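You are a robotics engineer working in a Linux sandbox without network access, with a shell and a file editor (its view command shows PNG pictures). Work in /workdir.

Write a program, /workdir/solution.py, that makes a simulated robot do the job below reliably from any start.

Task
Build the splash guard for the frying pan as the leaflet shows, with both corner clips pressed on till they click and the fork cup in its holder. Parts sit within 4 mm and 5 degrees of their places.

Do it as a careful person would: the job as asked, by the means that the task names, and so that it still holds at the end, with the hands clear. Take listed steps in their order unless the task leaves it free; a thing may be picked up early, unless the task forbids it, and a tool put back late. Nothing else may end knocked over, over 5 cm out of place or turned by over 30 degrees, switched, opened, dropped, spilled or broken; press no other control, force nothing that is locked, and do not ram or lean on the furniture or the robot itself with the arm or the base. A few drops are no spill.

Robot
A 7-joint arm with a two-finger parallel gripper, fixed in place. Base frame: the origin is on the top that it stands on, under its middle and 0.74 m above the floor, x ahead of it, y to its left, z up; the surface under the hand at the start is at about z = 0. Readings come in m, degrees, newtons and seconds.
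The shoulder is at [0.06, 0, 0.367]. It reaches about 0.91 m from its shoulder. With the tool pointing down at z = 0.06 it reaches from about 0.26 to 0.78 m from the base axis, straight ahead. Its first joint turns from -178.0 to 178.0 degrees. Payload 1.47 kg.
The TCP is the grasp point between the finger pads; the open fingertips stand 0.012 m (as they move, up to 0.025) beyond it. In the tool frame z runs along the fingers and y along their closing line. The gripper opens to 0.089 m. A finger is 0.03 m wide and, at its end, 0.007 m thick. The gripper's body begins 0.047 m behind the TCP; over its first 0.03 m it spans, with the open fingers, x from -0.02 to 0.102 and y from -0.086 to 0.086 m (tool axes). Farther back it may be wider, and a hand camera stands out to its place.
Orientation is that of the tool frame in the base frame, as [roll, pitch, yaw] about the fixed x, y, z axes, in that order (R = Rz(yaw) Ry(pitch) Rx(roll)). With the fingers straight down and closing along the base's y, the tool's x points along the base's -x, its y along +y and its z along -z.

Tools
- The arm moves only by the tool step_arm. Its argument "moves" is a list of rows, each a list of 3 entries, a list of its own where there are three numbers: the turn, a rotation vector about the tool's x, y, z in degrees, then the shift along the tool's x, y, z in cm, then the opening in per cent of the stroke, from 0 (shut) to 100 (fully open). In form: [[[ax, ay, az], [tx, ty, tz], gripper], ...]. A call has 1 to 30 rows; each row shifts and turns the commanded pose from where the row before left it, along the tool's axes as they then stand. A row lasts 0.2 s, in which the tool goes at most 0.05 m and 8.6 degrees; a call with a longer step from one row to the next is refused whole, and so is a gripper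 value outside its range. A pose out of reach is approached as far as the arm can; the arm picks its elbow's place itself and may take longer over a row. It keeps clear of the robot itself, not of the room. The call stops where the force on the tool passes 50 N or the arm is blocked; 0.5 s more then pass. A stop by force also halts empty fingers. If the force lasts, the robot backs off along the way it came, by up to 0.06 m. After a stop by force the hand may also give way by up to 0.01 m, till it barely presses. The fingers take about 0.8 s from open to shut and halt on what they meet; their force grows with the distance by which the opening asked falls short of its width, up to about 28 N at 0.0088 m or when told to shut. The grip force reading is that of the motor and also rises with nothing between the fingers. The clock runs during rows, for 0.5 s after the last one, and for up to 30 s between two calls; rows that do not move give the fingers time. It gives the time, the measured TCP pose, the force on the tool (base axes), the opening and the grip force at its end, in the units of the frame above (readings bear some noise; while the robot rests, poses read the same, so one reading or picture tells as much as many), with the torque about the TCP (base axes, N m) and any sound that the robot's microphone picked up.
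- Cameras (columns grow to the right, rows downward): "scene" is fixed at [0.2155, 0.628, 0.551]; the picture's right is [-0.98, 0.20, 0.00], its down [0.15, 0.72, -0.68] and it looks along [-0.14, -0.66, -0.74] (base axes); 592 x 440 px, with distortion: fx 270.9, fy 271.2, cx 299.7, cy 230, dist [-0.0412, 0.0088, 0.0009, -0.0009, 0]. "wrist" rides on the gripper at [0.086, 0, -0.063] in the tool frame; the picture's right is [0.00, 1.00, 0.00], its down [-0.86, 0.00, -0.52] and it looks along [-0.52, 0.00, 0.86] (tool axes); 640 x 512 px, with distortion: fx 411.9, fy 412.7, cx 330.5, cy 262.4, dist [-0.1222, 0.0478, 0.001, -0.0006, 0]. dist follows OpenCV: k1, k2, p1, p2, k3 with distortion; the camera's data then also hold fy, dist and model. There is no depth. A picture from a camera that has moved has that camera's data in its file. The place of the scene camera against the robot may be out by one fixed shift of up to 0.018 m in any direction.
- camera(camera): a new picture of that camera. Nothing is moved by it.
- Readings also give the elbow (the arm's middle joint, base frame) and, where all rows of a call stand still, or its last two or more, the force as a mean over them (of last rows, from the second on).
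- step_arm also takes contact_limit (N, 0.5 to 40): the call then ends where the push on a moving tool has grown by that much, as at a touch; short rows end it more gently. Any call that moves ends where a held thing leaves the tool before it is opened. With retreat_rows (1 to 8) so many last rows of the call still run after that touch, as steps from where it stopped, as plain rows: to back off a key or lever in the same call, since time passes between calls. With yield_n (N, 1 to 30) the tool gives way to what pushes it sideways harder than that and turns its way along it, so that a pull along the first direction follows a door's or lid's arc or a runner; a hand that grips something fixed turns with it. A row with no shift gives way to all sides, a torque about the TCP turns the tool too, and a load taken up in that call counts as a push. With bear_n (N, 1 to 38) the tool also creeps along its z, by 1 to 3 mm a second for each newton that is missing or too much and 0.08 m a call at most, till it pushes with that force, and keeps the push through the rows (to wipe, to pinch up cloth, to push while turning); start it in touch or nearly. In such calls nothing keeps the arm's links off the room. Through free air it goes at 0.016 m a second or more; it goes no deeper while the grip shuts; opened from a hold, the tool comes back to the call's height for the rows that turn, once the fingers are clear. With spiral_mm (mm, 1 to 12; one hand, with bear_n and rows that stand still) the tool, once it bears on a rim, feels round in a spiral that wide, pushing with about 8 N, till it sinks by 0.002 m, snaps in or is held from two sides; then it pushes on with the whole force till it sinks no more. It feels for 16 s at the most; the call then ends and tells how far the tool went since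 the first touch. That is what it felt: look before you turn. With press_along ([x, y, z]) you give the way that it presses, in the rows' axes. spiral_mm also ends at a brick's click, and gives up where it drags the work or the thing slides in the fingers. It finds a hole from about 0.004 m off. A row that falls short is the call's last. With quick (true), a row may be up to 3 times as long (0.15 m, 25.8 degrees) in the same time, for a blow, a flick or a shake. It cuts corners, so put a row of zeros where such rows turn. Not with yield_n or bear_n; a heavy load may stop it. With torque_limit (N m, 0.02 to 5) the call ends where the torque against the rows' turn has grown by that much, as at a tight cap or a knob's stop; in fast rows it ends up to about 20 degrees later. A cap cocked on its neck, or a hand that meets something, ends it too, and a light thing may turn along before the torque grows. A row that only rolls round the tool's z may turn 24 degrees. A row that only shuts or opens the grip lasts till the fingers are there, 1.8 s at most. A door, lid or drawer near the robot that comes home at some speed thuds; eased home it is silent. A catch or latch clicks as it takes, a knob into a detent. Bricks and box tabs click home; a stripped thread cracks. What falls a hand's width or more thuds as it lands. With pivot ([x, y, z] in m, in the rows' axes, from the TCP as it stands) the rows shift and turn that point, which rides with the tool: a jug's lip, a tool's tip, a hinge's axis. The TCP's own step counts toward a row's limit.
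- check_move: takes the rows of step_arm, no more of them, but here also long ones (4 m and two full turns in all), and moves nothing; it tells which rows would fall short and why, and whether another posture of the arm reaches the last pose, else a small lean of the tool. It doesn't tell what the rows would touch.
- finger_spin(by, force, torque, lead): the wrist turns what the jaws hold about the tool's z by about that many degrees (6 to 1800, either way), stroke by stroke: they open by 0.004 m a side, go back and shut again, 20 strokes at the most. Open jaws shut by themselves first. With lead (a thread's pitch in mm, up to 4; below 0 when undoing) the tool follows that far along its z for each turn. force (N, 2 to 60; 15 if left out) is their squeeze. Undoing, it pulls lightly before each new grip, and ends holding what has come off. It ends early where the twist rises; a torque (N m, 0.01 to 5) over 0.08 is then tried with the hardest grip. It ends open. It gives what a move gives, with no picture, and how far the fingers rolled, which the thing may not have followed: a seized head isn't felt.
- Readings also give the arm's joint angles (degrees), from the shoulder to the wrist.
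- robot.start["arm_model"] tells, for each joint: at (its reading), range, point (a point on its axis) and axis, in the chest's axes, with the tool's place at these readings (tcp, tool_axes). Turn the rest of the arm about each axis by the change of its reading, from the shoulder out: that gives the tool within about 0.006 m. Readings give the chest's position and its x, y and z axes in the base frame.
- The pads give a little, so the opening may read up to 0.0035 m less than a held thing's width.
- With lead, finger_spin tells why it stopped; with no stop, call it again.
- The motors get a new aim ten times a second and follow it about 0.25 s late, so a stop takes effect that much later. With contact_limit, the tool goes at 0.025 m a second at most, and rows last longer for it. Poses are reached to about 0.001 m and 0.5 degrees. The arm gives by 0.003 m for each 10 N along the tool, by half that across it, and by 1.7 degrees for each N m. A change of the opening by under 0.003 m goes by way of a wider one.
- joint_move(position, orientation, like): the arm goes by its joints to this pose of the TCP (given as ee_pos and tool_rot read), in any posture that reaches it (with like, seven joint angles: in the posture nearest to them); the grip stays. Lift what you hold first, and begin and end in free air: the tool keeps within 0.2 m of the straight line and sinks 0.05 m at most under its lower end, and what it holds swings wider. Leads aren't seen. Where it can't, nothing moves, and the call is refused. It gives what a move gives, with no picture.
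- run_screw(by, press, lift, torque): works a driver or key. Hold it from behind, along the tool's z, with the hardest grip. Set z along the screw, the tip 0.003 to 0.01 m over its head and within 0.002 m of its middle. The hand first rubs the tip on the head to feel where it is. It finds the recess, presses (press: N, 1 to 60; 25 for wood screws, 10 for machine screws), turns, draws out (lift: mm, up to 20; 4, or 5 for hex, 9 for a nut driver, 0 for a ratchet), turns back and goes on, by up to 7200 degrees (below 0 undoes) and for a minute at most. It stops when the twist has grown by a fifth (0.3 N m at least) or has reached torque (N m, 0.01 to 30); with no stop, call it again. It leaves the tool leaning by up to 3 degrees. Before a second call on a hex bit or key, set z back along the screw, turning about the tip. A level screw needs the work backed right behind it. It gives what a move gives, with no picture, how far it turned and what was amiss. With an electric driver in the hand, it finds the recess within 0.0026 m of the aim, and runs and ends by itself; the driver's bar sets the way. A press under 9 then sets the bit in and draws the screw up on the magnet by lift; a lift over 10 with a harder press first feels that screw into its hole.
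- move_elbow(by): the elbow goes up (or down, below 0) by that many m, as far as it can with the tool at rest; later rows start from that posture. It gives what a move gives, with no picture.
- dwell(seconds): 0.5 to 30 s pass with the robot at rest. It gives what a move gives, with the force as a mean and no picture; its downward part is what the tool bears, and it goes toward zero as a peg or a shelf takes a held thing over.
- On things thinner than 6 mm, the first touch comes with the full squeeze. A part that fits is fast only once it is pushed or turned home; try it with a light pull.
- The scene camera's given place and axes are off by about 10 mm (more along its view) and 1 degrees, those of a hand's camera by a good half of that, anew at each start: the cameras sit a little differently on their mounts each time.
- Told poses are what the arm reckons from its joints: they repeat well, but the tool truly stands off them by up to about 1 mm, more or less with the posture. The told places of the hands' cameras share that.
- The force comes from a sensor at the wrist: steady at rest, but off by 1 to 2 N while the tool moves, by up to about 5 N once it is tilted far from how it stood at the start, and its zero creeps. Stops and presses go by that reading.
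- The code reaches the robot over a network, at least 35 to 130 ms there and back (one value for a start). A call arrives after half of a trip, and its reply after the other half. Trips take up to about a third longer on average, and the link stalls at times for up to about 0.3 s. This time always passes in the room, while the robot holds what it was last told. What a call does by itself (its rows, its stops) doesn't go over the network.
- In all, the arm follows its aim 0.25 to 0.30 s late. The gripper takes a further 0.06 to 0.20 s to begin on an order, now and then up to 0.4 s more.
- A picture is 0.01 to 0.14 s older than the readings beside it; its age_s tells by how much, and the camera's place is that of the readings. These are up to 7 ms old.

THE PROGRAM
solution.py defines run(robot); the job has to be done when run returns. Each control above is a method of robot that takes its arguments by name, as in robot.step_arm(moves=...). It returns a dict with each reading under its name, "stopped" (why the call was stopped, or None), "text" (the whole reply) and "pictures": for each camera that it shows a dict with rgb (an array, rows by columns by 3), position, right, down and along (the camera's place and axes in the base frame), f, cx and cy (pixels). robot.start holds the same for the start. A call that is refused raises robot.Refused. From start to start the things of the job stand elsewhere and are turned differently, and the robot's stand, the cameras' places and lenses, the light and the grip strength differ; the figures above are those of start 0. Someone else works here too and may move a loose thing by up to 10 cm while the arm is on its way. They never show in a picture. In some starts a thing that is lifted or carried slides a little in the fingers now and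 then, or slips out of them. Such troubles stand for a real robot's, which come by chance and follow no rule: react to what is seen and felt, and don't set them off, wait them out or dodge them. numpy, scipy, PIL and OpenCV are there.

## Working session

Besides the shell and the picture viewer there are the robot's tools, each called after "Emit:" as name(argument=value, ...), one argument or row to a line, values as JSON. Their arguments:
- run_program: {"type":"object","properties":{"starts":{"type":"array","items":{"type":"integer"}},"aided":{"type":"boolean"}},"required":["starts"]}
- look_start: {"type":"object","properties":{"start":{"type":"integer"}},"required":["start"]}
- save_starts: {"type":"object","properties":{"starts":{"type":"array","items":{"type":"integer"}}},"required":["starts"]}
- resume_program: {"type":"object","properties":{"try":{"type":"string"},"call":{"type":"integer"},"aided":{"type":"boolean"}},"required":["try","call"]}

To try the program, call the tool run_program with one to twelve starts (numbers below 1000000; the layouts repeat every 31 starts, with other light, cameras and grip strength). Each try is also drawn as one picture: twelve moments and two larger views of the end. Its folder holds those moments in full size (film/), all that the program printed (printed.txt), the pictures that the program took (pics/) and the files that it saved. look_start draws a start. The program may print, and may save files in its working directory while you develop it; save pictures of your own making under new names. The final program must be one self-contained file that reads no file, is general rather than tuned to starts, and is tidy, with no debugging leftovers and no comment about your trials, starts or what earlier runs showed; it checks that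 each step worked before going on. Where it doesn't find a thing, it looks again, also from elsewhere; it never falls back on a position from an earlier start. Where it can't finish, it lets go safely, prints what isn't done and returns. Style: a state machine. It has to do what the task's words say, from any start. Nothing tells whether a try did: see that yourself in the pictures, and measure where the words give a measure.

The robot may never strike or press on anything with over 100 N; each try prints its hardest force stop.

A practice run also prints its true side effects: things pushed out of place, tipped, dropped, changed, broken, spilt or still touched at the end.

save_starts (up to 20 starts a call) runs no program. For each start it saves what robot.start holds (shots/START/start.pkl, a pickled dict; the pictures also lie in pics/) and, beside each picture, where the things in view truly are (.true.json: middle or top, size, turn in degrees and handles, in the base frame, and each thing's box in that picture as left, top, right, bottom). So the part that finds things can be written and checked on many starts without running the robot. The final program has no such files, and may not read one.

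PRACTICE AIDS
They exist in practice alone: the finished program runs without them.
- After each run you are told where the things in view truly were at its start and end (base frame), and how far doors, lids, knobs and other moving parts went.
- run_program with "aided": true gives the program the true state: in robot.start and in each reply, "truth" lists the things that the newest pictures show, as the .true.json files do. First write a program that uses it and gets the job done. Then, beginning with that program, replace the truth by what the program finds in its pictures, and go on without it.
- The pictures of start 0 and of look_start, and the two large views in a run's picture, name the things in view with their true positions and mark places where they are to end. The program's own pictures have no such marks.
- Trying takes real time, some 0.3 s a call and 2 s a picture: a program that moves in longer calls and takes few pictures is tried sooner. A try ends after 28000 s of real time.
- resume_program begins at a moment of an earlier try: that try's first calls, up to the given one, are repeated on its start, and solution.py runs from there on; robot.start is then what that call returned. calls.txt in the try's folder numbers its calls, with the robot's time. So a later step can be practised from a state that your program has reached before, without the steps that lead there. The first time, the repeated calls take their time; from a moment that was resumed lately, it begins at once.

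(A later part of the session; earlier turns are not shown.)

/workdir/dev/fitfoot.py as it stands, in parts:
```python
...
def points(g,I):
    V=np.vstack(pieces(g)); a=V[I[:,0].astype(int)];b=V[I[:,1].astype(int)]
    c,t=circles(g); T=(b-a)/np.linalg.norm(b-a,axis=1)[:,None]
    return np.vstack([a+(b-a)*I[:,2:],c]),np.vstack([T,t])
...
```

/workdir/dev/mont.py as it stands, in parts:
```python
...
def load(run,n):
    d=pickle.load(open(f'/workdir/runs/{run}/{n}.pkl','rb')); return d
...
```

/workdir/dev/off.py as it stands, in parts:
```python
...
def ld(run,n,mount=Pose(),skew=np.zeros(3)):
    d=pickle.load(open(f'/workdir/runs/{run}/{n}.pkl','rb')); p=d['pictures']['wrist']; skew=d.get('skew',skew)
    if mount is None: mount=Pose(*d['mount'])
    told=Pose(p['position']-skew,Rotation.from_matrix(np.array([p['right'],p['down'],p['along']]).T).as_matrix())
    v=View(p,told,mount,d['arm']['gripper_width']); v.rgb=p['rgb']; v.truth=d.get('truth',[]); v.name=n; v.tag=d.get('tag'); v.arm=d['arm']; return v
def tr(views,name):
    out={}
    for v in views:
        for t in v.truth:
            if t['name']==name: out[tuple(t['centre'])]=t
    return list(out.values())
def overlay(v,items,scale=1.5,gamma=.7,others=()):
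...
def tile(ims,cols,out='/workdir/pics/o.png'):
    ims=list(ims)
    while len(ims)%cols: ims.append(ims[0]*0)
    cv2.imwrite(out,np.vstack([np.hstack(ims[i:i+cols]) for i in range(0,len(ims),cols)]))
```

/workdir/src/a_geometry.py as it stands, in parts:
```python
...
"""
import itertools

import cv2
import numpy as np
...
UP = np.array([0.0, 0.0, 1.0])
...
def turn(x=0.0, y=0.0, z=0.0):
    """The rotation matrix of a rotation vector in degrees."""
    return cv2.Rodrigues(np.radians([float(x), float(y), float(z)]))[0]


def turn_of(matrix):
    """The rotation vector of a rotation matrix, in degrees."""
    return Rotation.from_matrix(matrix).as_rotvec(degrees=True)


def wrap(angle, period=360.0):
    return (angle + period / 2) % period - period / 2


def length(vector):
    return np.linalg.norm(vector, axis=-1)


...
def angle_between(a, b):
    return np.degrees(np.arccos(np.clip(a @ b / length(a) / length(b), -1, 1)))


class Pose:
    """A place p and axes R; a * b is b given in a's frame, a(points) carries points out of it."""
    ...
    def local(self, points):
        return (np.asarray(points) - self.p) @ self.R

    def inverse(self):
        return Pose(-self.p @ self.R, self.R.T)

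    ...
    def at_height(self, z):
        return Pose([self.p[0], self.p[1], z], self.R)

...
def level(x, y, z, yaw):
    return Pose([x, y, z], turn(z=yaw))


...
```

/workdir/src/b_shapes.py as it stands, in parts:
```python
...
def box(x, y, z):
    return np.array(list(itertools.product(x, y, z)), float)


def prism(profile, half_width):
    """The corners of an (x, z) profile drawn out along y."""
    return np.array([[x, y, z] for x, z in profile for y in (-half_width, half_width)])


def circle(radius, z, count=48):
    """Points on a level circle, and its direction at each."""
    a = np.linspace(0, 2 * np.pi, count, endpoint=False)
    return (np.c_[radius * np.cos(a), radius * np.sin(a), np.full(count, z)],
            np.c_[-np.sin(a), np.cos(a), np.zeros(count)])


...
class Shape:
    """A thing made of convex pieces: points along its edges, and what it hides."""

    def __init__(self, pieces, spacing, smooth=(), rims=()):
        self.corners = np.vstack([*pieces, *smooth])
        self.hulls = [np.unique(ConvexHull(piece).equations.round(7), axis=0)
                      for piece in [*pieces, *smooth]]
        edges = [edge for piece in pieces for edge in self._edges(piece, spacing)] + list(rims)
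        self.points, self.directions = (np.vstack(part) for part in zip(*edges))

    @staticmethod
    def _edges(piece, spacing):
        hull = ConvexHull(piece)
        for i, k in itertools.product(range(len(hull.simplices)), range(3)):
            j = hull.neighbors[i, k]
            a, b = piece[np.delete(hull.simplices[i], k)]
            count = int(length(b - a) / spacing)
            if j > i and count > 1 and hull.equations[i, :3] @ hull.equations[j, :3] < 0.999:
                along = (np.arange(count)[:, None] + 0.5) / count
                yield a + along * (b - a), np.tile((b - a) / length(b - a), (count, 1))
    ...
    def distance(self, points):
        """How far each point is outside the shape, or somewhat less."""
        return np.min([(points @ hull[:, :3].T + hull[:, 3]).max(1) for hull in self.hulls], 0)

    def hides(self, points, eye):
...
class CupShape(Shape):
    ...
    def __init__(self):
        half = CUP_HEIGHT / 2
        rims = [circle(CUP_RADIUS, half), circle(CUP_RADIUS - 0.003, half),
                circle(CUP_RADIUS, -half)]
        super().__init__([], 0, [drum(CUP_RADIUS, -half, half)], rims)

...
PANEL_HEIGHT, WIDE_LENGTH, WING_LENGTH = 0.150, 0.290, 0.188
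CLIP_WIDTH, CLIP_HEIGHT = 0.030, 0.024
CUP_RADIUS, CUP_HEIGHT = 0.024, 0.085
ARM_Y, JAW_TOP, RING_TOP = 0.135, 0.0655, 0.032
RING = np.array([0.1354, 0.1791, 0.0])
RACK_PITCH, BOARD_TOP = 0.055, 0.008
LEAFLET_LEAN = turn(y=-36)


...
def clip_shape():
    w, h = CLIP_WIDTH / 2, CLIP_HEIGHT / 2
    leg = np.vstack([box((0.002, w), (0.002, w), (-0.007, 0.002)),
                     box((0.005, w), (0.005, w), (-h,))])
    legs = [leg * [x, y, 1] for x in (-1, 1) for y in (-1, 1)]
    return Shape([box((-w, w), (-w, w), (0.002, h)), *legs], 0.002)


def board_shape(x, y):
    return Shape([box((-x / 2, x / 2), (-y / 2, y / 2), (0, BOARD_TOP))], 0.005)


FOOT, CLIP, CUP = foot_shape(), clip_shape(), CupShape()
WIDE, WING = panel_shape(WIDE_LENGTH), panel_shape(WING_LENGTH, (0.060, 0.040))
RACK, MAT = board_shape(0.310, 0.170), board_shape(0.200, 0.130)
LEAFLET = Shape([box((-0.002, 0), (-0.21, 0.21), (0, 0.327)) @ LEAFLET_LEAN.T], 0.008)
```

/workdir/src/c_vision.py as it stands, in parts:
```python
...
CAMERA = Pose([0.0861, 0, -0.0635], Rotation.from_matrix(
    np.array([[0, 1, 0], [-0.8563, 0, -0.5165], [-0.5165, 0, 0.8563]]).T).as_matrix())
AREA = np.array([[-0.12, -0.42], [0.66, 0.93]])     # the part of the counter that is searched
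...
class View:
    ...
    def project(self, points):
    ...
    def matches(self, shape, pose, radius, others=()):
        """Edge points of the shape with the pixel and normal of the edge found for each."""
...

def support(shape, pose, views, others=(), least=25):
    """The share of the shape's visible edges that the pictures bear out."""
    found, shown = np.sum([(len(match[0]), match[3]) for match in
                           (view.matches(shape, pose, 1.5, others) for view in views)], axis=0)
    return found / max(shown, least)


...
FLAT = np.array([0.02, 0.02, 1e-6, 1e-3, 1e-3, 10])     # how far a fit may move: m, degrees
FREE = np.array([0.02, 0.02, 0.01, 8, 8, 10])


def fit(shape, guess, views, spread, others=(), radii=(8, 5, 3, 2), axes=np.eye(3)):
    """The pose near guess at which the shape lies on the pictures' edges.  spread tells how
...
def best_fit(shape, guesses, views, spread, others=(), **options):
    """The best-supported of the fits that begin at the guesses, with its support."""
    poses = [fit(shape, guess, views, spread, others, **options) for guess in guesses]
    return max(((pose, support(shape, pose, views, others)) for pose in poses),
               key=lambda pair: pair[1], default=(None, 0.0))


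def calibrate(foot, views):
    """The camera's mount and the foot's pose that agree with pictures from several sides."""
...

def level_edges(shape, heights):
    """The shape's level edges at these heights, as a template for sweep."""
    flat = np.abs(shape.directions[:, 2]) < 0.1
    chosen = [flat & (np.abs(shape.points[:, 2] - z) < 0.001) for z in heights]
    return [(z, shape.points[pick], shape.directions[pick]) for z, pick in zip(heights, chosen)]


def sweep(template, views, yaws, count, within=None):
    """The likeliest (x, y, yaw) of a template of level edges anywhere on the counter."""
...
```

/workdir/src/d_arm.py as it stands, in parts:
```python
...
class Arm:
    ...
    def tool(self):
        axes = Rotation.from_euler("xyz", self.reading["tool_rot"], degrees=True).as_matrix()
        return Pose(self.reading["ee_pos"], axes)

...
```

View /workdir/pics/o.png

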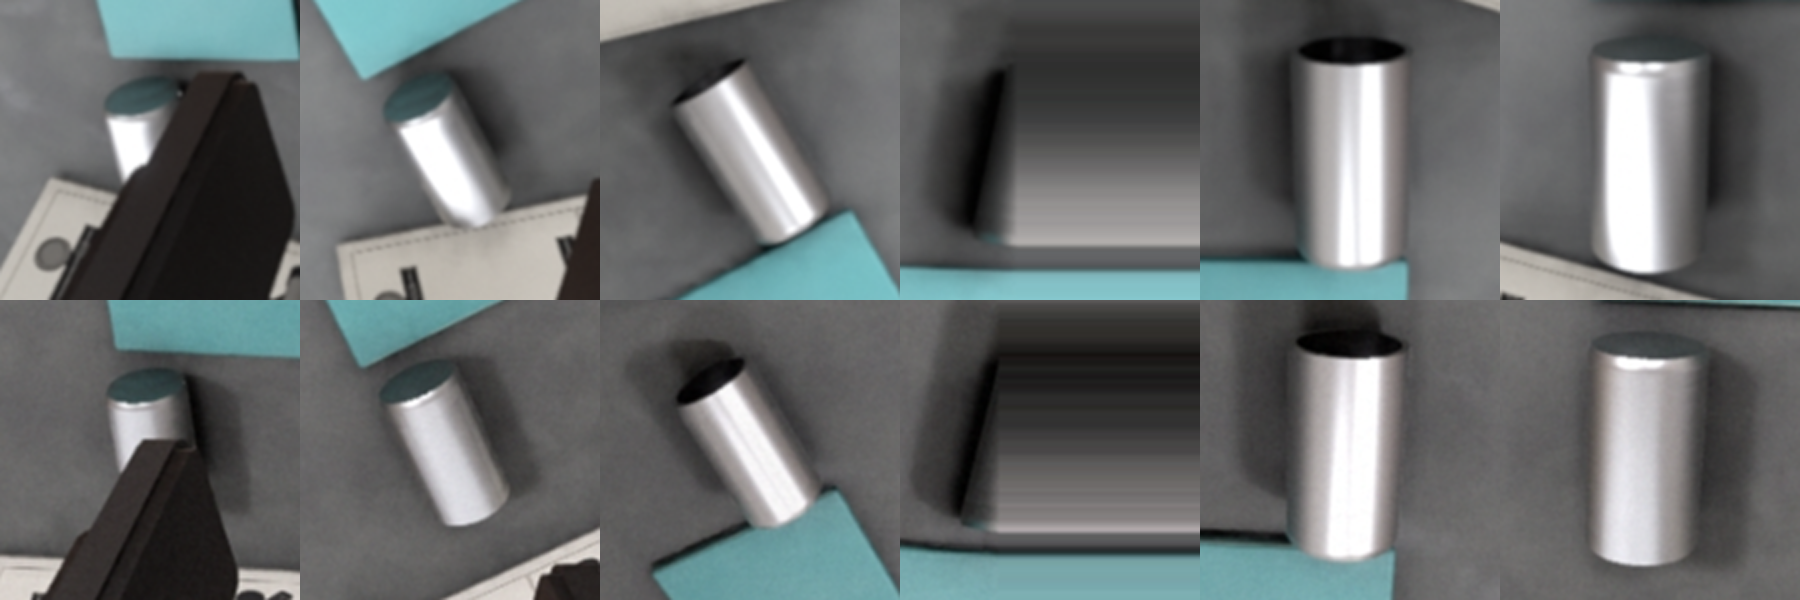

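```bash
cd /workdir && python3 - <<'E'
p='/workdir/src/a_geometry.py'; s=open(p).read()
s=s.replace("import itertools\n","import itertools\nfrom collections import namedtuple\n")
open(p,'w').write(s)
p='/workdir/src/b_shapes.py'; s=open(p).read()
s=s.replace("LEAFLET_LEAN = turn(y=-36)\n","")
s=s.replace("LEAFLET = Shape([box((-0.002, 0), (-0.21, 0.21), (0, 0.327)) @ LEAFLET_LEAN.T], 0.008)","LEAFLET = Shape([prism([(0, 0), (-0.192, 0.265), (-0.192, 0)], 0.21)], 0.008)\n\nThing = namedtuple(\"Thing\", \"shape pose\")")
open(p,'w').write(s)
p='/workdir/src/c_vision.py'; s=open(p).read()
s=s.replace('''    @staticmethod
    def sample(''','''    def shows(self, point):
        return self.sample(self.open, self.project(point[None]))[0, 0] > 0

    def point_at(self, pixel, z):
        """Where the ray through a pixel meets the plane at height z."""
        xy = cv2.undistortPoints(((pixel - self.centre) / self.focal)[None], np.eye(3), self.dist)
        ray = self.eye.R @ [*xy.ravel(), 1]
        return self.eye.p + ray * (z - self.eye.p[2]) / min(ray[2], -1e-3)

    @staticmethod
    def sample(''')
open(p,'w').write(s)
E
cat > src/c2_find.py <<'E'
E
rm src/c2_find.py; mv src/d_arm.py src/e_arm.py
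cat > src/d_find.py <<'E'


# ------------------------------------------------------------------------ finding things
# Each finder takes pictures and the things known so far, and gives a new Thing or None.

SURE = 0.62             # the support at which a fit is believed
LYING = turn(y=90)


def believed(shape, pose, share, least=SURE):
    return Thing(shape, pose) if share >= least else None


def find_foot(views, known):
    guesses = sweep(level_edges(FOOT, (0.0155, RING_TOP, JAW_TOP)), views, range(0, 360, 3), 4)
    return believed(FOOT, *best_fit(FOOT, guesses, views, [0.02, 0.02, 0.005, 0.6, 0.6, 10], known))


def find_board(shape, views, known):
    guesses = sweep(level_edges(shape, (BOARD_TOP,)), views, range(0, 180, 3), 4)
    return believed(shape, *best_fit(shape, guesses, views, FLAT, known), 0.55)


def find_leaflet(views, known):
    guesses = sweep(level_edges(LEAFLET, (0.0,), lambda points: points[:, 0] > -0.001), views,
                    range(-45, 46, 2), 8, lambda p: p[0] < 0.25 and p[1] > 0.25)
    return believed(LEAFLET, *best_fit(LEAFLET, guesses, views, FLAT, known), 0.4)


def ground(point, known):
    """The height of what a thing at this point rests on: a board or the counter."""
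    return max([BOARD_TOP for shape, pose in known if shape in (RACK, MAT)
                and shape.distance(pose.local([[*point[:2], 0.004]]))[0] < 0], default=0.0)


def resting(shape, R, point, known):
    """The shape turned by R, resting at point."""
    return Pose(point, R).at_height(ground(point, known) - (shape.corners @ R[2]).min())


def settled(thing, views, known):
    """The thing fitted flat on its support, unless the pictures show that it leans."""
    shape, pose = thing
    axes = np.vstack([pose.R.T, -pose.R.T])
    top = axes[axes[:, 2].argmax()]
    if angle_between(top, UP) > 8:
        return thing
    R = turn(*np.degrees(np.cross(top, UP))) @ pose.R
    flat = fit(shape, resting(shape, R, pose.p, known), views, FLAT, known, (5, 3, 2))
    better = support(shape, pose, views, known) - support(shape, flat, views, known)
    return thing if better > 0.15 else Thing(shape, flat)


def likeliest(shape, guesses, views, known, count):
    """The count guesses whose edges lie nearest to edges of the pictures."""
    return sorted(guesses, key=lambda pose: -support(shape, pose, views, known, 2.5))[:count]


def find_panel(views, known):
    """The clearest panel that stands in a slot of the rack and is not yet known."""
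    best = None, 0.0, None
    for rack in (pose for shape, pose in known if shape is RACK):
        views = sorted(views, key=lambda view: length(view.eye.p - rack.p))[:3]
        for y in (-RACK_PITCH, 0, RACK_PITCH):
            slot = rack * Pose([0, y, BOARD_TOP])
            if any(shape in (WIDE, WING) and abs(slot.local(pose.p)[1]) < 0.02
                   and length(slot.p - pose.p) < 0.15 for shape, pose in known):
                continue
            for shape, yaws in ((WIDE, (0,)), (WING, (0, 180))):
                guesses = [slot * Pose([x, 0, 0], turn(x=lean)) * level(0, 0, PANEL_HEIGHT / 2, yaw)
                           for x in np.arange(-0.03, 0.031, 0.006) for lean in (-2, 0, 2)
                           for yaw in yaws]
                guesses = likeliest(shape, guesses, views, known, 3)
                fitted = best_fit(shape, guesses, views, STANDING, known, axes=rack.R)
                best = max(best, (*fitted, shape), key=lambda option: option[1])
    return believed(best[2], *best[:2], 0.5)


def red_spots(view, known):
    """Where red patches of about a clip's size lie, other than on the known things."""
    _, _, stats, centres = cv2.connectedComponentsWithStats(np.uint8(view.red > 0.55) & view.open)
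    for area, pixel in zip(stats[1:, cv2.CC_STAT_AREA], centres[1:]):
        point = view.point_at(pixel, 0.016)
        point = view.point_at(pixel, 0.016 + ground(point, known))
        size = area / (CLIP_WIDTH * view.focal[0] / view.eye.local(point)[2]) ** 2
        if (0.4 < size < 2.6 and ((AREA[0] < point[:2]) & (point[:2] < AREA[1])).all()
                and not any(shape.hides(pose.local([point]), pose.local(view.eye.p))[0]
                            for shape, pose in known if shape in (CLIP, LEAFLET))):
            yield point


def find_clip(views, known):
    for view in reversed(views):
        for point in red_spots(view, known):
            showing = [other for other in views if any(
                length(spot - point) < 0.015 for spot in red_spots(other, known))]
            options = []
            for R, period, bonus in ((np.eye(3), 90, 0.05), (LYING, 360, 0), (turn(y=180), 90, 0)):
                guesses = [resting(CLIP, turn(z=yaw) @ R, point, known)
                           for yaw in range(0, period, 15)]
                guesses = [fit(CLIP, guess, [view], FLAT, known, (6, 3)) for guess in guesses]
                pose, share = best_fit(CLIP, likeliest(CLIP, guesses, showing, known, 2),
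                                       showing, FREE, known, radii=(4, 3, 2))
                options.append((share + bonus, pose))
            share, pose = max(options, key=lambda option: option[0])
            DEBUG.append([round(o[0],2) for o in options])
            if share >= SURE:
                return settled(Thing(CLIP, pose), showing, known)
    return None


def find_cup(views, known):
    def vacant(point):
        return all(shape.distance(pose.local([[*point[:2], 0.02]]))[0] > 0.015
                   for shape, pose in known if shape not in (RACK, MAT))

    rims = sweep([(0.089, *circle(CUP_RADIUS - 0.0015, 0))], views, [0], 4, vacant)
    guesses = [resting(CUP, np.eye(3), rim.p, known) for rim in rims]
    pose, share = best_fit(CUP, guesses, views, FREE, known)
    DEBUG.append(round(share,2))
    if share < 0.7:
        outline = level_edges(Shape([box((-0.0425, 0.0425), (-0.02, 0.02), (0, 0.03))], 0.004),
                              (0.03,))
        guesses = [resting(CUP, place.R @ LYING, place.p, known)
                   for place in sweep(outline, views, range(0, 180, 8), 6, vacant)]
        pose, share = max((pose, share), best_fit(CUP, guesses, views, FREE, known),
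                          key=lambda option: option[1])
        DEBUG.append(round(share,2))
    return settled(Thing(CUP, pose), views, known) if share >= 0.55 else None


def mouth_first(pose, views):
    """A lying cup's pose, turned so that its z points out of its darker, open end."""
    def shade(end):
        disc = end(np.vstack([circle(radius, CUP_HEIGHT / 2, 8)[0] for radius in (0.005, 0.01)]))
        shades = [np.median(view.sample(view.grey, view.project(disc))) - np.median(view.grey)
                  for view in views if view.shows(disc[0])
                  and angle_between(view.eye.p - disc[0], end.R[:, 2]) < 78]
        DEBUG.append(np.round(shades,2))
        return np.mean(shades) if shades else -0.5

    return min(pose, pose * Pose(R=turn(x=180)), key=shade)
E
python3 - <<'E'
p='/workdir/src/c_vision.py'; s=open(p).read()
s=s.replace('''def support(shape, pose, views, others=(), least=25):''','''def support(shape, pose, views, others=(), radius=1.5):''').replace("view.matches(shape, pose, 1.5, others) for view","view.matches(shape, pose, radius, others) for view").replace("max(shown, least)","max(shown, 25)")
s=s.replace('''FREE = np.array([0.02, 0.02, 0.01, 8, 8, 10])
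''','''FREE = np.array([0.02, 0.02, 0.005, 8, 8, 10])
STANDING = np.array([0.01, 0.003, 0.001, 2, 0.3, 1])
''')
s=s.replace('''def level_edges(shape, heights):
    """The shape's level edges at these heights, as a template for sweep."""
    flat = np.abs(shape.directions[:, 2]) < 0.1
''','''def level_edges(shape, heights, where=lambda points: True):
    """The shape's level edges at these heights, as a template for sweep."""
    flat = (np.abs(shape.directions[:, 2]) < 0.1) & where(shape.points)
''')
open(p,'w').write(s)
E
cat > dev/t2.py <<'E'
exec(open('/workdir/dev/off.py').read())
DEBUG=[]
NAMES={RACK:'slotted panel board',MAT:'teal clip board',LEAFLET:'splash guard leaflet',WIDE:'wide guard panel',WING:'guard wing',CLIP:'corner clip',CUP:'fork cup'}
def err(t,V,known):
    if t is None: return 'NONE'
    sh,p=t; c=p([-.096,0,.133]) if sh is LEAFLET else p.p
    T=tr(V,NAMES[sh])
    if not T: return '?'
    T=min(T,key=lambda t:length(np.array(t['centre'])-c)); per={CLIP:90,WING:360}.get(sh,180)
    dy=wrap(p.yaw-T['yaw']+(90 if sh in(RACK,MAT,LEAFLET) else 180 if sh is WING else 0),per)
    e=(c-T['centre'])*1000
    if sh in(RACK,MAT): e[2]=0
    return '%s %.2f[%.0f %.0f %.0f|%.0f t%.0f/%d]'%(NAMES[sh].split()[-2 if sh in(RACK,MAT) else -1][:4],support(sh,p,V,[k for k in known if k is not t]),*e,0 if sh is CUP else dy,p.tilt,T['tilt'])
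for s in sys.argv[1:]:
    run=f'010_start{s}'; V=[ld(run,'v%02d'%i) for i in (0,1,2,3,4,5,6,7)]; t0=time.time(); tm=[]
    def tick():
        global t0; tm.append(round(time.time()-t0,1)); t0=time.time()
    g=find_foot(V[:1],[]).pose
    foot,mount=calibrate(level(*g.p[:2],0,g.yaw),[V[i] for i in (0,1,4,5)]); tick()
    for v in V: v.eye=v.told*mount
    T=tr(V,'splash guard foot')[0]; out=['foot %.2f %s %.1f'%(support(FOOT,foot,V),(foot([.0925,.0277,0])-T['centre'])[:2]*1000,wrap(foot.yaw+90-T['yaw']))]
    known=[Thing(FOOT,foot)]
    for f in (lambda v,k:find_board(RACK,v,k),lambda v,k:find_board(MAT,v,k),find_leaflet,find_panel,find_panel,find_panel,find_cup,find_clip,find_clip):
        t=f(V,known); tick()
        if t: known.append(t)
        else: out.append('NONE')
        if t and t.shape is CUP and t.pose.tilt>45: print(mouth_first(t.pose,V).R[:,2])
    out+=[err(t,V,known) for t in known[1:]]
    print(s,' '.join(out),DEBUG,tm); DEBUG.clear()
E
(python3 dev/t2.py 14 27 20 23 6 7 > /tmp/o1 2>&1 &  python3 dev/t2.py 12 3 11 25 10 21 > /tmp/o2 2>&1; wait; cat /tmp/o1 /tmp/o2)
```

```text
[ 1.  0. -0.]
14 foot 0.77 [0.6  0.46] 0.1 pane 0.82[1 0 0|-0 t0/0] clip 0.92[0 2 0|0 t0/0] leaf 0.78[-4 -4 0|-0 t0/0] wing 0.91[1 0 0|-0 t2/2] pane 0.86[0 1 1|-0 t2/2] wing 0.73[3 1 1|-0 t2/2] cup 0.68[0 1 0|0 t90/90] clip 0.65[1 2 0|-0 t0/0] clip 0.69[1 2 0|0 t0/0] [np.float64(0.2), np.float64(0.69), array([-0.56], dtype=float32), array([], dtype=float64), [np.float64(0.73), np.float64(0.44), np.float64(0.38)], [np.float64(0.78), np.float64(0.4), np.float64(0.4)]] [4.8, 1.3, 1.0, 1.1, 2.2, 1.5, 0.8, 1.8, 1.3, 1.3]
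[-1.    0.05  0.  ]
27 foot 0.83 [0.58 0.95] 0.3 pane 0.82[1 1 0|-0 t0/0] clip 0.91[-1 0 0|0 t0/0] leaf 0.67[-3 3 0|-0 t0/0] wing 0.85[0 -0 0|-0 t2/2] wing 0.88[0 -0 0|-0 t2/2] pane 0.84[1 -1 -0|-0 t2/2] cup 0.75[0 0 0|0 t90/90] clip 0.72[-1 1 0|1 t0/0] clip 0.68[-0 1 0|0 t0/0] [np.float64(0.4), np.float64(0.76), array([-0.45, -0.36, -0.6 ], dtype=float32), array([-1.48], dtype=float32), [np.float64(0.77), np.float64(0.4), np.float64(0.38)], [np.float64(0.73), np.float64(0.42), np.float64(0.26)]] [4.6, 1.3, 1.1, 1.2, 2.3, 1.9, 0.8, 1.5, 1.4, 1.2]
20 foot 0.80 [0.5  1.29] -0.3 pane 0.88[-0 1 0|-1 t0/0] clip 0.95[1 1 0|-0 t0/0] leaf 0.75[-3 3 0|-0 t0/0] wing 0.87[1 0 1|-1 t2/2] pane 0.88[0 0 0|-1 t2/2] wing 0.81[0 0 1|-1 t2/2] cup 0.86[2 0 -1|0 t11/11] clip 0.82[1 1 0|2 t0/0] clip 0.79[1 1 0|2 t0/0] [np.float64(0.86), [np.float64(0.86), np.float64(0.44), np.float64(0.42)], [np.float64(0.85), np.float64(0.51), np.float64(0.44)]] [4.5, 1.3, 1.1, 1.2, 2.6, 1.7, 0.9, 0.6, 1.5, 0.9]
23 foot 0.84 [1.63 1.16] -0.0 pane 0.87[0 -0 0|-0 t0/0] clip 0.93[1 1 0|-1 t0/0] leaf 0.94[-1 -4 0|-1 t0/0] wing 0.77[2 -0 -0|-0 t2/2] pane 0.84[1 2 -0|-0 t0/2] wing 0.81[0 -0 0|-0 t2/2] cup 0.80[1 3 -2|0 t10/12] clip 0.82[1 -0 0|-0 t0/0] clip 0.84[1 1 0|3 t0/0] [np.float64(0.8), [np.float64(0.89), np.float64(0.36), np.float64(0.43)], [np.float64(0.87), np.float64(0.45), np.float64(0.31)]] [5.0, 1.3, 1.0, 1.1, 2.5, 1.6, 0.9, 0.6, 1.4, 1.1]
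6 foot 0.78 [-0.49  0.46] 0.2 pane 0.83[-0 1 0|-0 t0/0] clip 0.93[-0 1 0|-0 t0/0] leaf 0.78[0 3 0|-1 t0/0] pane 0.93[-0 1 -0|-0 t2/2] wing 0.87[-0 1 -0|-0 t2/2] wing 0.81[-0 1 0|-0 t2/2] cup 0.88[0 1 -0|0 t0/0] clip 0.74[-0 1 0|1 t0/0] clip 0.75[0 1 0|-1 t0/0] [np.float64(0.91), [np.float64(0.79), np.float64(0.43), np.float64(0.42)], [np.float64(0.79), np.float64(0.49), np.float64(0.43)]] [4.8, 1.2, 1.0, 1.2, 2.2, 1.5, 0.8, 0.6, 1.5, 0.8]
7 foot 0.73 [ 0.2  -0.41] 0.1 pane 0.76[-0 -0 0|0 t0/0] clip 0.92[-1 -0 0|-0 t0/0] leaf 0.62[-5 8 0|-1 t0/0] wing 0.76[-1 -1 1|-0 t2/2] pane 0.81[-1 -1 2|0 t2/2] wing 0.76[-1 -1 2|0 t2/2] cup 0.88[-1 -0 -0|0 t0/0] clip 0.66[-1 1 0|1 t0/0] clip 0.64[0 -0 0|-1 t0/0] [np.float64(0.9), [np.float64(0.73), np.float64(0.43), np.float64(0.38)], [np.float64(0.71), np.float64(0.36), np.float64(0.37)]] [4.5, 1.2, 1.0, 1.1, 2.2, 1.6, 0.8, 0.6, 1.1, 1.7]
12 foot 0.76 [ 0.67 -0.78] -0.0 pane 0.84[1 0 0|0 t0/0] clip 0.91[-1 -0 0|-0 t0/0] leaf 0.74[-2 -0 0|-0 t0/0] pane 0.90[-1 -1 1|0 t2/2] wing 0.86[-0 -1 1|0 t2/2] wing 0.81[-1 -1 1|0 t2/2] cup 0.83[-0 -0 -0|0 t0/0] clip 0.67[1 0 0|-1 t0/0] clip 0.65[0 1 0|-1 t0/0] [np.float64(0.82), [np.float64(0.44), np.float64(0.35), np.float64(0.29)], [np.float64(0.79), np.float64(0.39), np.float64(0.4)], [np.float64(0.44), np.float64(0.35), np.float64(0.29)], [np.float64(0.72), np.float64(0.39), np.float64(0.37)]] [4.7, 1.4, 1.1, 1.2, 2.3, 1.6, 1.0, 0.7, 2.6, 3.1]
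3 foot 0.80 [-0.49  0.06] 0.1 pane 0.85[-2 1 0|-1 t0/0] clip 0.91[-0 -0 0|-0 t0/0] leaf 0.76[-2 1 0|-1 t0/0] wing 0.88[-1 0 -1|-1 t2/2] pane 0.90[-2 -0 -1|-1 t2/2] wing 0.88[-2 -0 -1|-1 t2/2] cup 0.88[1 -2 -0|0 t0/0] clip 0.73[-0 1 0|1 t0/0] clip 0.74[0 -0 0|0 t0/0] [np.float64(0.91), [np.float64(0.81), np.float64(0.46), np.float64(0.31)], [np.float64(0.79), np.float64(0.42), np.float64(0.39)]] [4.7, 1.4, 1.1, 1.3, 2.6, 1.6, 1.2, 0.7, 1.9, 1.7]
11 foot 0.80 [-0.01 -0.82] -0.4 pane 0.91[-1 -0 0|0 t0/0] clip 0.92[-1 -1 0|0 t0/0] leaf 0.72[-3 -7 0|0 t0/0] wing 0.90[0 -0 1|0 t2/2] pane 0.89[0 -0 1|0 t2/2] wing 0.77[0 -0 1|0 t2/2] cup 0.94[-0 -1 -0|0 t0/0] clip 0.77[1 -1 0|0 t0/0] clip 0.81[-0 -0 0|0 t0/0] [np.float64(0.96), [np.float64(0.83), np.float64(0.45), np.float64(0.44)], [np.float64(0.86), np.float64(0.47), np.float64(0.46)]] [4.7, 1.3, 1.1, 1.3, 2.3, 1.8, 0.9, 0.8, 1.8, 1.2]
25 foot 0.84 [-1.19 -0.86] -0.3 pane 0.93[-1 1 0|0 t0/0] clip 0.94[0 -1 0|0 t0/0] leaf 0.78[-0 0 0|-0 t0/0] wing 0.76[1 -0 1|0 t2/2] wing 0.87[-0 -0 1|0 t2/2] pane 0.91[-1 -0 1|0 t2/2] cup 0.91[0 -0 -0|0 t0/0] clip 0.80[0 -1 0|-1 t0/0] clip 0.82[0 -1 0|-0 t0/0] [np.float64(0.94), [np.float64(0.84), np.float64(0.47), np.float64(0.42)], [np.float64(0.88), np.float64(0.47), np.float64(0.39)]] [4.9, 1.2, 1.0, 1.1, 2.2, 1.5, 0.8, 0.7, 1.4, 1.4]
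10 foot 0.76 [-1.37 -0.84] 0.5 pane 0.82[-2 -0 0|1 t0/0] clip 0.85[-5 -2 0|1 t0/0] leaf 0.76[-1 -2 0|-0 t0/0] wing 0.79[-2 -0 0|1 t2/2] pane 0.81[-2 0 1|1 t2/2] wing 0.61[-3 -0 1|1 t2/2] cup 0.90[-3 -1 -0|0 t0/0] clip 0.73[-3 -0 0|0 t0/0] clip 0.70[-3 -0 0|1 t0/0] [np.float64(0.89), [np.float64(0.77), np.float64(0.42), np.float64(0.39)], [np.float64(0.76), np.float64(0.38), np.float64(0.37)]] [4.6, 1.2, 1.0, 1.2, 2.3, 1.5, 0.8, 0.6, 1.4, 1.6]
21 foot 0.85 [0.15 0.09] -0.4 pane 0.93[1 1 0|0 t0/0] clip 0.97[-1 0 0|-0 t0/0] leaf 0.72[-1 2 0|-1 t0/0] wing 0.87[0 -0 1|-0 t2/2] wing 0.87[1 -0 0|-0 t2/2] pane 0.89[0 -1 0|0 t2/2] cup 0.91[0 0 -0|0 t0/0] clip 0.76[-0 0 0|-0 t0/0] clip 0.70[0 1 0|-1 t0/0] [np.float64(0.92), [np.float64(0.8), np.float64(0.44), np.float64(0.43)], [np.float64(0.75), np.float64(0.59), np.float64(0.44)]] [4.4, 1.3, 1.1, 1.2, 2.2, 1.3, 0.6, 0.6, 1.4, 0.7]
```

```bash
cd /workdir && cat > /tmp/a.py <<'E'
exec(open('/workdir/dev/off.py').read())
DEBUG=[]
run='008_start5'
st=pickle.load(open('shots/5/start.pkl','rb'))
skew=st['pictures']['wrist']['position']-Pose(st['ee_pos'],Rotation.from_euler('xyz',st['tool_rot'],degrees=True).as_matrix())(CAMERA.p)
V=[ld(run,n,skew=skew) for n in 's0 s1 s2 s4 s5 s6 s7'.split()]
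g=find_foot(V[:1],[]).pose; foot,mount=calibrate(level(*g.p[:2],0,g.yaw),V)
pickle.dump((skew,mount.p,mount.R,foot.p,foot.R),open('/tmp/cal5.pkl','wb'))
ims=[]
def crop(v,items,c,half,sc):
    im=overlay(v,items,scale=sc); u=((v.project(c)+.5)*sc); return cv2.getRectSubPix(im,(half*2,half*2),(float(u[0]),float(u[1])))
for n in ('ipre0','ipre1','s2'):
    v=ld(run,n,mount,skew); t=find_clip([v],[]); print(n,t.pose.p*1000,t.pose.yaw,support(CLIP,t.pose,[v]),tr([v],'corner clip'))
    ims.append(crop(v,[t],t.pose.p,250,4 if n!='s2' else 10))
for n in ('iup0','iover0','iover1'):
    v=ld(run,n,mount,skew); g=v.tool*Pose([0,0,.027],turn(x=180)); p=fit(CLIP,g,[v],FREE,radii=(16,8,5,3,2)); h=v.tool.inverse()*p
    print(n,h.p*1000,turn_of(h.R@turn(x=180)),support(CLIP,p,[v])); ims.append(crop(v,[(CLIP,p)],p.p,250,2.8))
tile(ims,3)
E
python3 /tmp/a.py
cat > /tmp/b.py <<'E'
exec(open('/workdir/dev/off.py').read())
for s in sys.argv[1:]:
    run=f'010_start{s}'; V=[ld(run,'v%02d'%i) for i in range(8)]
    g=find_foot(V[:1],[]).pose; T=tr(V,'splash guard foot')[0]; out=[]
    for idx in ((0,1,4,5),range(8)):
        foot,mount=calibrate(level(*g.p[:2],0,g.yaw),[V[i] for i in idx])
        for v in V: v.eye=v.told*mount
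        m=tr(V,'teal clip board')[0]; mp=fit(MAT,level(*m['centre'][:2],0,m['yaw']-90),V,FLAT)
        out+=[(foot([.0925,.0277,0])-T['centre'])[:2]*1000,round(wrap(foot.yaw+90-T['yaw']),1),(mp.p-m['centre'])[:2]*1000,mount.p*1000,turn_of(mount.R),round(support(FOOT,foot,V),2),'\n  ']
    print(s,*out[:-1])
E
(python3 /tmp/b.py 14 27 20 23 6 7 > /tmp/o1 2>&1 &  python3 /tmp/b.py 12 3 11 25 10 21 > /tmp/o2 2>&1; wait; cat /tmp/o1 /tmp/o2)
```

```text
ipre0 [163.76 637.6   12.  ] 21.04415079038688 0.8827586206896552 [{'name': 'corner clip', 'centre': [0.163, 0.638, 0.012], 'size': [0.03, 0.03, 0.024], 'yaw': 111.0, 'tilt': 0, 'foot_top_z': [0.0, 0.024]}, {'name': 'corner clip', 'centre': [0.471, 0.462, 0.012], 'size': [0.03, 0.03, 0.024], 'yaw': -121.0, 'tilt': 0, 'foot_top_z': [0.0, 0.024]}]
ipre1 [471.28 461.44  12.  ] 58.82378591282558 0.8482758620689655 [{'name': 'corner clip', 'centre': [0.203, 0.429, 0.164], 'size': [0.03, 0.03, 0.024], 'yaw': 91.0, 'tilt': 0, 'foot_top_z': [0.152, 0.176]}, {'name': 'corner clip', 'centre': [0.471, 0.462, 0.012], 'size': [0.03, 0.03, 0.024], 'yaw': -121.0, 'tilt': 0, 'foot_top_z': [0.0, 0.024]}]
s2 [471.23 462.69  12.  ] 58.765035589685226 0.9682539682539683 [{'name': 'corner clip', 'centre': [0.163, 0.638, 0.012], 'size': [0.03, 0.03, 0.024], 'yaw': 111.0, 'tilt': 0, 'foot_top_z': [0.0, 0.024]}, {'name': 'corner clip', 'centre': [0.471, 0.462, 0.012], 'size': [0.03, 0.03, 0.024], 'yaw': -121.0, 'tilt': 0, 'foot_top_z': [0.0, 0.024]}]
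iup0 [-0.2  -0.15 26.85] [0.31 4.78 1.72] 1.0
iover0 [ 0.61  0.01 25.99] [0.15 3.83 0.77] 0.9418604651162791
iover1 [-0.94  0.53 28.09] [ 0.7   4.63 -0.37] 0.967032967032967
14 [0.6  0.46] 0.1 [0.42 1.68] [-0.01  0.8  -7.09] [ 0.09 -0.02  0.06] 0.77 
   [0.53 0.32] 0.1 [0.54 1.7 ] [ 0.32  0.38 -7.18] [ 0.05 -0.05  0.07] 0.77
27 [0.58 0.95] 0.3 [-0.67  0.41] [ 2.07  1.94 -8.87] [-0.19  0.04  0.45] 0.83 
   [0.57 0.99] 0.3 [-0.81  0.52] [ 2.34  0.19 -8.83] [-0.42 -0.    0.46] 0.83
20 [0.5  1.29] -0.3 [1.05 1.21] [ -1.99   2.93 -10.88] [ 0.11  0.39 -0.01] 0.8 
   [0.46 1.32] -0.0 [-0.08  1.35] [ -2.82   1.51 -10.7 ] [-0.08  0.5  -0.23] 0.8
23 [1.63 1.16] -0.0 [1.47 0.95] [1.25 3.65 1.12] [ 0.58 -0.32  0.45] 0.84 
   [1.51 1.1 ] 0.2 [0.42 1.21] [1.09 3.45 0.7 ] [ 0.56 -0.3   0.17] 0.84
6 [-0.49  0.46] 0.2 [-0.28  0.55] [1.17 2.3  0.05] [0.91 0.19 0.08] 0.78 
   [-0.53  0.39] 0.3 [-0.77  0.71] [1.2  0.86 0.44] [ 0.73  0.18 -0.11] 0.78
7 [ 0.2  -0.41] 0.1 [-1.19 -0.23] [ 5.1  -8.36  6.61] [ 0.09  0.39 -0.19] 0.73 
   [ 0.29 -0.38] -0.2 [-0.27 -0.4 ] [ 6.38 -9.28  7.15] [-0.04  0.22  0.05] 0.73
12 [ 0.67 -0.78] -0.0 [-0.58 -0.25] [1.78 1.22 4.39] [-0.02  0.06 -0.33] 0.76 
   [ 0.7  -0.77] -0.2 [-0.32 -0.16] [ 2.62 -0.68  4.87] [-0.28 -0.05 -0.15] 0.76
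3 [-0.49  0.06] 0.1 [-0.3  -0.13] [ 0.73  1.13 -3.44] [-0.49  0.34  0.25] 0.8 
   [-0.32 -0.14] 0.3 [-1.13 -0.36] [ 0.2   0.55 -2.51] [-0.58  0.4  -0.  ] 0.81
11 [-0.01 -0.82] -0.4 [-1.02 -0.75] [-0.48 -1.62  4.2 ] [-0.3   0.02 -0.05] 0.8 
   [-0.01 -0.86] -0.2 [-1.31 -0.57] [-0.04 -3.12  4.59] [-0.5  -0.03 -0.19] 0.8
25 [-1.19 -0.86] -0.3 [ 0.23 -0.57] [0.4  4.66 8.37] [ 0.27  0.37 -0.04] 0.84 
   [-1.2  -0.89] -0.2 [ 0.2  -0.67] [-0.21  4.3   8.59] [ 0.22  0.44 -0.15] 0.85
10 [-1.37 -0.84] 0.5 [-4.6  -2.19] [-3.41 -3.15  5.77] [-0.7   0.31 -0.18] 0.76 
   [-1.24 -0.81] -0.0 [-2.35 -2.1 ] [-4.69 -1.63  5.53] [-0.51  0.47  0.32] 0.79
21 [0.15 0.09] -0.4 [-0.75  0.41] [-5.06 -2.67  2.78] [-0.83 -0.06  0.17] 0.85 
   [ 0.19 -0.02] -0.4 [-0.78  0.29] [-5.93 -2.67  3.19] [-0.83  0.04  0.18] 0.85
```

View /workdir/pics/o.png

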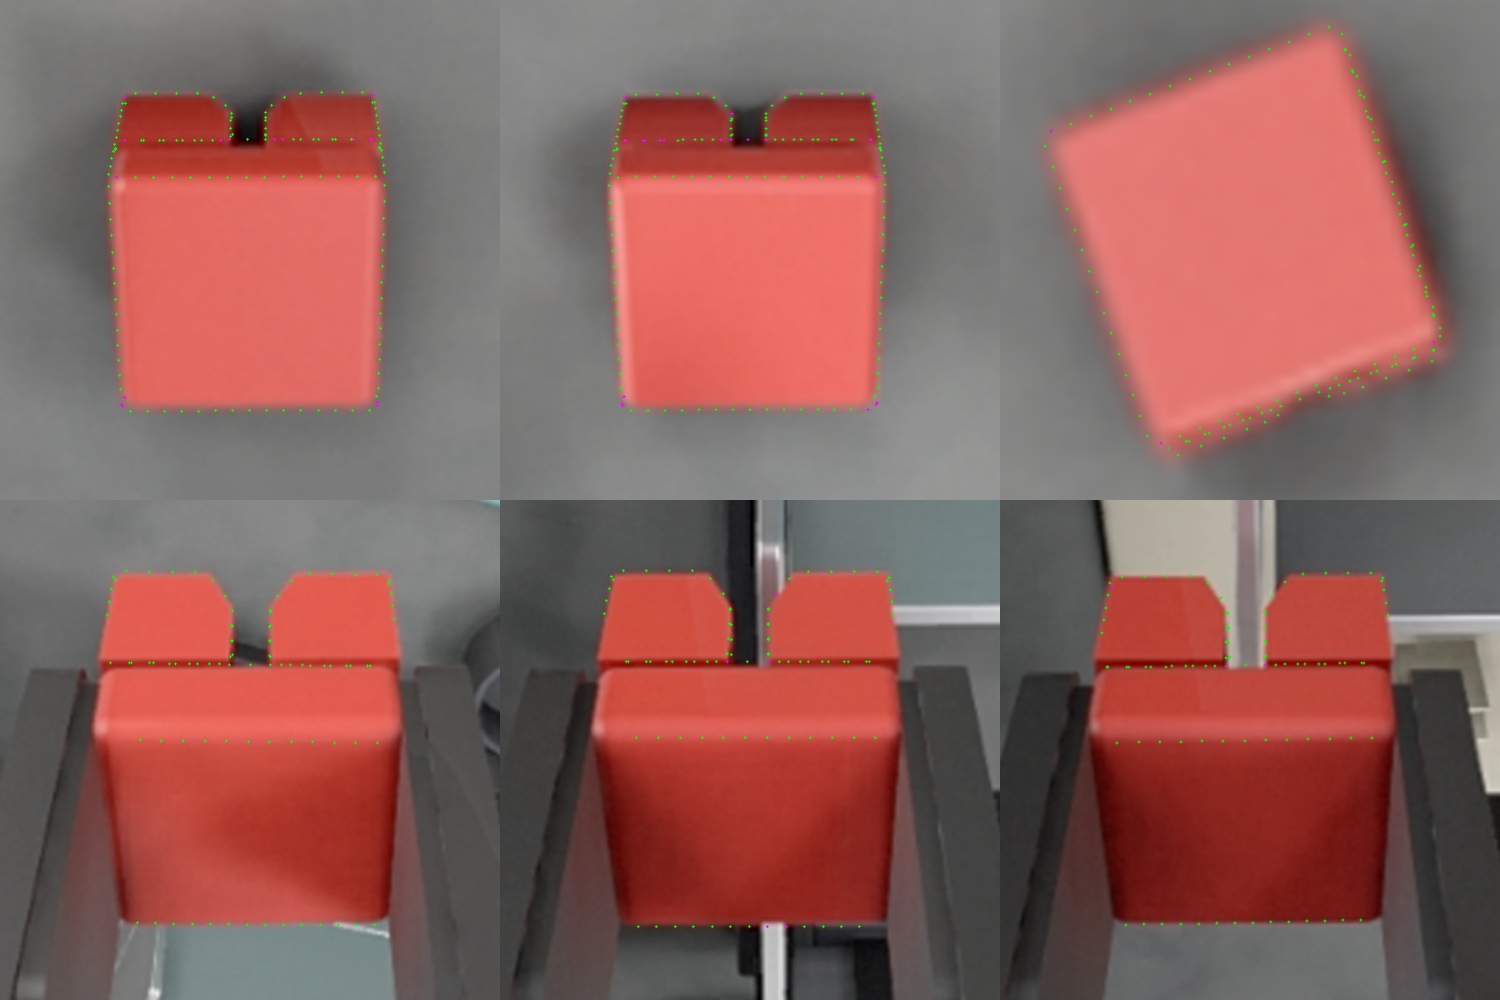

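```bash
cd /workdir && python3 - <<'E'
p='/workdir/src/b_shapes.py'; s=open(p).read()
s=s.replace('''    return Shape([box((-w, w), (-w, w), (0.002, h)), *legs], 0.002)''','''    cap = box(*[(ROUNDING - w, w - ROUNDING)] * 2, (0.002 + ROUNDING, h - ROUNDING))
    return Shape([cap, *legs], 0.002)''')
s=s.replace("CUP_RADIUS, CUP_HEIGHT = 0.024, 0.085\n","CUP_RADIUS, CUP_HEIGHT = 0.024, 0.085\nROUNDING = 0.0006       # how far inside a sharp edge a rounded one shows\n")
s=s.replace("circle(CUP_RADIUS, -half)]","circle(CUP_RADIUS - ROUNDING, ROUNDING - half)]")
s=s.replace('''        """How far each point is outside the shape, or somewhat less."""
        return np.min([(points @ hull[:, :3].T + hull[:, 3]).max(1) for hull in self.hulls], 0)
''','''        """About how far each point is outside the shape."""
        gaps = []
        for hull in self.hulls:
            beyond, upright = points @ hull[:, :3].T + hull[:, 3], np.abs(hull[:, 2]) < 0.01
            both = np.c_[beyond[:, upright].max(1, initial=-1), beyond[:, ~upright].max(1)]
            gaps.append(length(np.maximum(both, 0)) + np.minimum(both.max(1), 0))
        return np.min(gaps, 0)
''')
s=s.replace('''def board_shape(x, y):
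    return Shape([box((-x / 2, x / 2), (-y / 2, y / 2), (0, BOARD_TOP))], 0.005)
''','''def board_shape(x, y, *extras):
    return Shape([box((-x / 2, x / 2), (-y / 2, y / 2), (0, BOARD_TOP))], 0.005, extras)
''')
s=s.replace("RACK, MAT = board_shape(0.310, 0.170), board_shape(0.200, 0.130)","RACK = board_shape(0.310, 0.170, box((-0.07, 0.07), (-0.061, 0.061), (BOARD_TOP, 0.038)))\nMAT = board_shape(0.200, 0.130)")
open(p,'w').write(s)
E
cat > /tmp/a.py <<'E'
exec(open('/workdir/dev/off.py').read())
DEBUG=[]
run='008_start5'
skew,mp,mR,fp,fR=pickle.load(open('/tmp/cal5.pkl','rb')); mount=Pose(mp,mR); foot=Pose(fp,fR); print(skew*1000)
for n,sh in (('iup0',CLIP),('iover0',CLIP),('iup1',CLIP),('iover1',CLIP),('iup2',CUP),('iover2',CUP)):
    v=ld(run,n,mount,skew)
    for dz in (0,-.004,.008):
        g=v.tool*Pose([0,0,.027+dz],turn(x=180)); p=fit(sh,g,[v],[.004,.001,.006,.3,4,.3],radii=(16,8,4,2),axes=v.tool.R); h=v.tool.inverse()*p
        print(n,h.p*1000,turn_of(h.R@turn(x=180)),round(support(sh,p,[v]),2),end=' | ')
    print()
built=[Thing(WIDE,foot*level(0,0,.091,90)),Thing(WING,foot*level(.0965,.135,.091,0)),Thing(WING,foot*level(.0965,-.135,.091,0))]
for n,k in (('up0',0),('over0',0),('done0',1),('over1',1),('done1',2),('over2',2),('done2',3),('iover0',3),('idone0',3),('iover1',3),('iover2',3),('idone2',3)):
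    v=ld(run,n,mount,skew); ot=built[:k]+([Thing(CLIP if n!='iover2' else CUP,v.tool*Pose([0,0,.027],turn(x=180)))] if 'iover' in n else [])
    p=fit(FOOT,foot,[v],[.002,.002,1e-6,1e-3,1e-3,.3],ot); print(n,'foot',(p.p-foot.p)*1000,round(p.yaw-foot.yaw,2),round(support(FOOT,p,[v],ot),2),len(v.outline(FOOT,p,ot)[0]),end=' | ')
    for t in built[:k]:
        o=[x for x in ot if x is not t]+[Thing(FOOT,foot)]; q,sh=best_fit(t.shape,[t.pose*Pose([0,y,0]) for y in (0,.002,-.002)],[v],STANDING,o,axes=t.pose.R); d=t.pose.inverse()*q
        print(d.p*1000,turn_of(d.R).round(1),round(sh,2),len(v.outline(t.shape,q,o)[0]),end=' | ')
    print()
print([(t['name'],t['centre'],t['tilt']) for t in v.truth],[t.pose.p*1000 for t in built])
E
python3 /tmp/a.py
```

```text
[-0.7  -0.89 -0.3 ]
iup0 [ 0.54  0.23 25.72] [ 0.01  1.24 -0.  ] 0.82 | iup0 [ 0.77  0.24 25.28] [-0.01  3.44  0.02] 0.82 | iup0 [ 1.6   0.13 32.65] [ 0.01 -3.    0.  ] 0.25 | 
iover0 [ 1.13  0.14 24.97] [-0.    1.22  0.  ] 0.79 | iover0 [ 1.23  0.15 24.87] [-0.01  1.26  0.  ] 0.79 | iover0 [ 1.4  -0.26 34.17] [ 0.01 -0.42 -0.01] 0.33 | 
iup1 [ 0.26  0.3  26.65] [ 0.01 -2.5   0.02] 0.84 | iup1 [ 0.47  0.32 26.09] [0.   1.8  0.02] 0.85 | iup1 [ 1.24  0.21 32.93] [-0.01 -4.26  0.02] 0.27 | 
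iover1 [ 0.32  0.33 26.48] [-0.    1.58  0.02] 0.86 | iover1 [ 0.31  0.38 26.27] [ 0.02  3.33 -0.  ] 0.88 | iover1 [ 1.12  0.24 33.91] [-0.   -0.05  0.  ] 0.29 | 
iup2 [ 0.15  0.41 26.  ] [ 0.02 -1.14  0.  ] 0.98 | iup2 [ 0.03  0.37 24.19] [-0.03 -0.66 -0.  ] 0.65 | iup2 [-1.4   0.29 36.11] [-0.02  5.8   0.  ] 0.42 | 
iover2 [ 0.59  0.26 26.36] [ 0.05 -0.42  0.  ] 1.0 | iover2 [ 0.51  0.23 24.22] [ 0.01 -0.18  0.  ] 0.72 | iover2 [-0.56  0.2  34.49] [-0.01  4.62  0.  ] 0.5 | 
up0 foot [-0.49  0.16 -0.  ] 0.05 0.75 634 | 
over0 foot [ 0.1  -1.37  0.  ] 0.08 0.85 516 | 
done0 foot [ 0.2  -0.71  0.  ] -0.05 0.91 651 | [ 0.33 -0.4   0.03] [-0.3 -0.   0.3] 0.92 210 | 
over1 foot [ 0.42 -0.01 -0.  ] 0.13 0.78 626 | [-4.12  0.62  0.13] [ 0.1 -0.   0.2] 0.98 108 | 
done1 foot [ 0.09 -0.3  -0.  ] 0.02 0.82 929 | [ 0.21 -0.04  0.18] [ 0.  -0.   0.2] 0.96 283 | [1.39 0.1  0.03] [0. 0. 0.] 0.95 188 | 
over2 foot [ 0.46 -0.82 -0.  ] 0.08 0.76 527 | [-1.79  0.47  0.36] [ 0.1 -0.   0. ] 0.92 85 | [0. 0. 0.] [0. 0. 0.] 0.0 0 | 
done2 foot [-0.05 -0.07  0.  ] 0.05 0.83 741 | [0.43 0.11 0.06] [ 0.  -0.1  0.1] 0.95 255 | [0.16 2.44 0.1 ] [-0.6  0.  -0. ] 0.79 66 | [ 1.87 -0.2   0.02] [-0.2 -0.   0.1] 0.85 179 | 
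iover0 foot [ 0.35 -0.67  0.  ] -0.01 0.89 578 | [ 2.89 -1.12  0.05] [ 0.1 -0.   0.5] 0.92 135 | [-0.85 -0.33  0.31] [0.1 0.1 0.1] 0.99 163 | [ 1.4  -0.93  0.14] [-0.5  0.   0.1] 1.0 35 | 
idone0 foot [ 0.39 -0.54 -0.  ] 0.1 0.79 761 | [ 0.92 -0.64  0.04] [-0.3 -0.   0.3] 0.8 246 | [-1.16  0.14  0.64] [ 0. -0.  0.] 0.85 209 | [ 1.2  -1.01  0.14] [-0.2  0.  -0.2] 0.9 145 | 
iover1 foot [-0.35 -0.13  0.  ] 0.02 0.91 328 | [ 1.41 -0.07  0.01] [-0.2 -0.   0.1] 0.93 116 | [0. 0. 0.] [0. 0. 0.] 0.0 0 | [ 1.09 -0.44  0.16] [-0.1  0.   0.2] 0.96 161 | 
iover2 foot [ 0.01 -1.11  0.  ] -0.08 0.86 219 | [-1.75  0.37  0.05] [ 0.1 -0.   0.1] 0.48 16 | [-0.25 -1.31  0.12] [-0.4  0.  -0.1] 0.96 24 | [0. 0. 0.] [0. 0. 0.] 0.0 0 | 
idone2 foot [ 0.46 -0.47  0.  ] -0.06 0.79 719 | [ 0.22 -0.35  0.01] [ 0.  -0.   0.1] 0.77 142 | [ 0.21 -0.58  0.07] [-0.3 -0.  -0. ] 0.83 198 | [0.37 0.38 0.21] [-1.3 -0.   0. ] 0.91 94 | 
[('splash guard foot', [0.296, 0.322, 0.033], 0), ('wide guard panel', [0.205, 0.294, 0.091], 0), ('guard wing', [0.299, 0.429, 0.091], 0), ('guard wing', [0.303, 0.159, 0.091], 0), ('fork cup', [0.337, 0.474, 0.053], 0), ('corner clip', [0.203, 0.429, 0.164], 0), ('corner clip', [0.206, 0.159, 0.164], 0), ('teal clip board', [0.324, 0.603, 0.004], 0)] [array([204.65, 293.14,  91.01]), array([299.75, 429.13,  91.01]), array([302.55, 159.14,  91.01])]
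```

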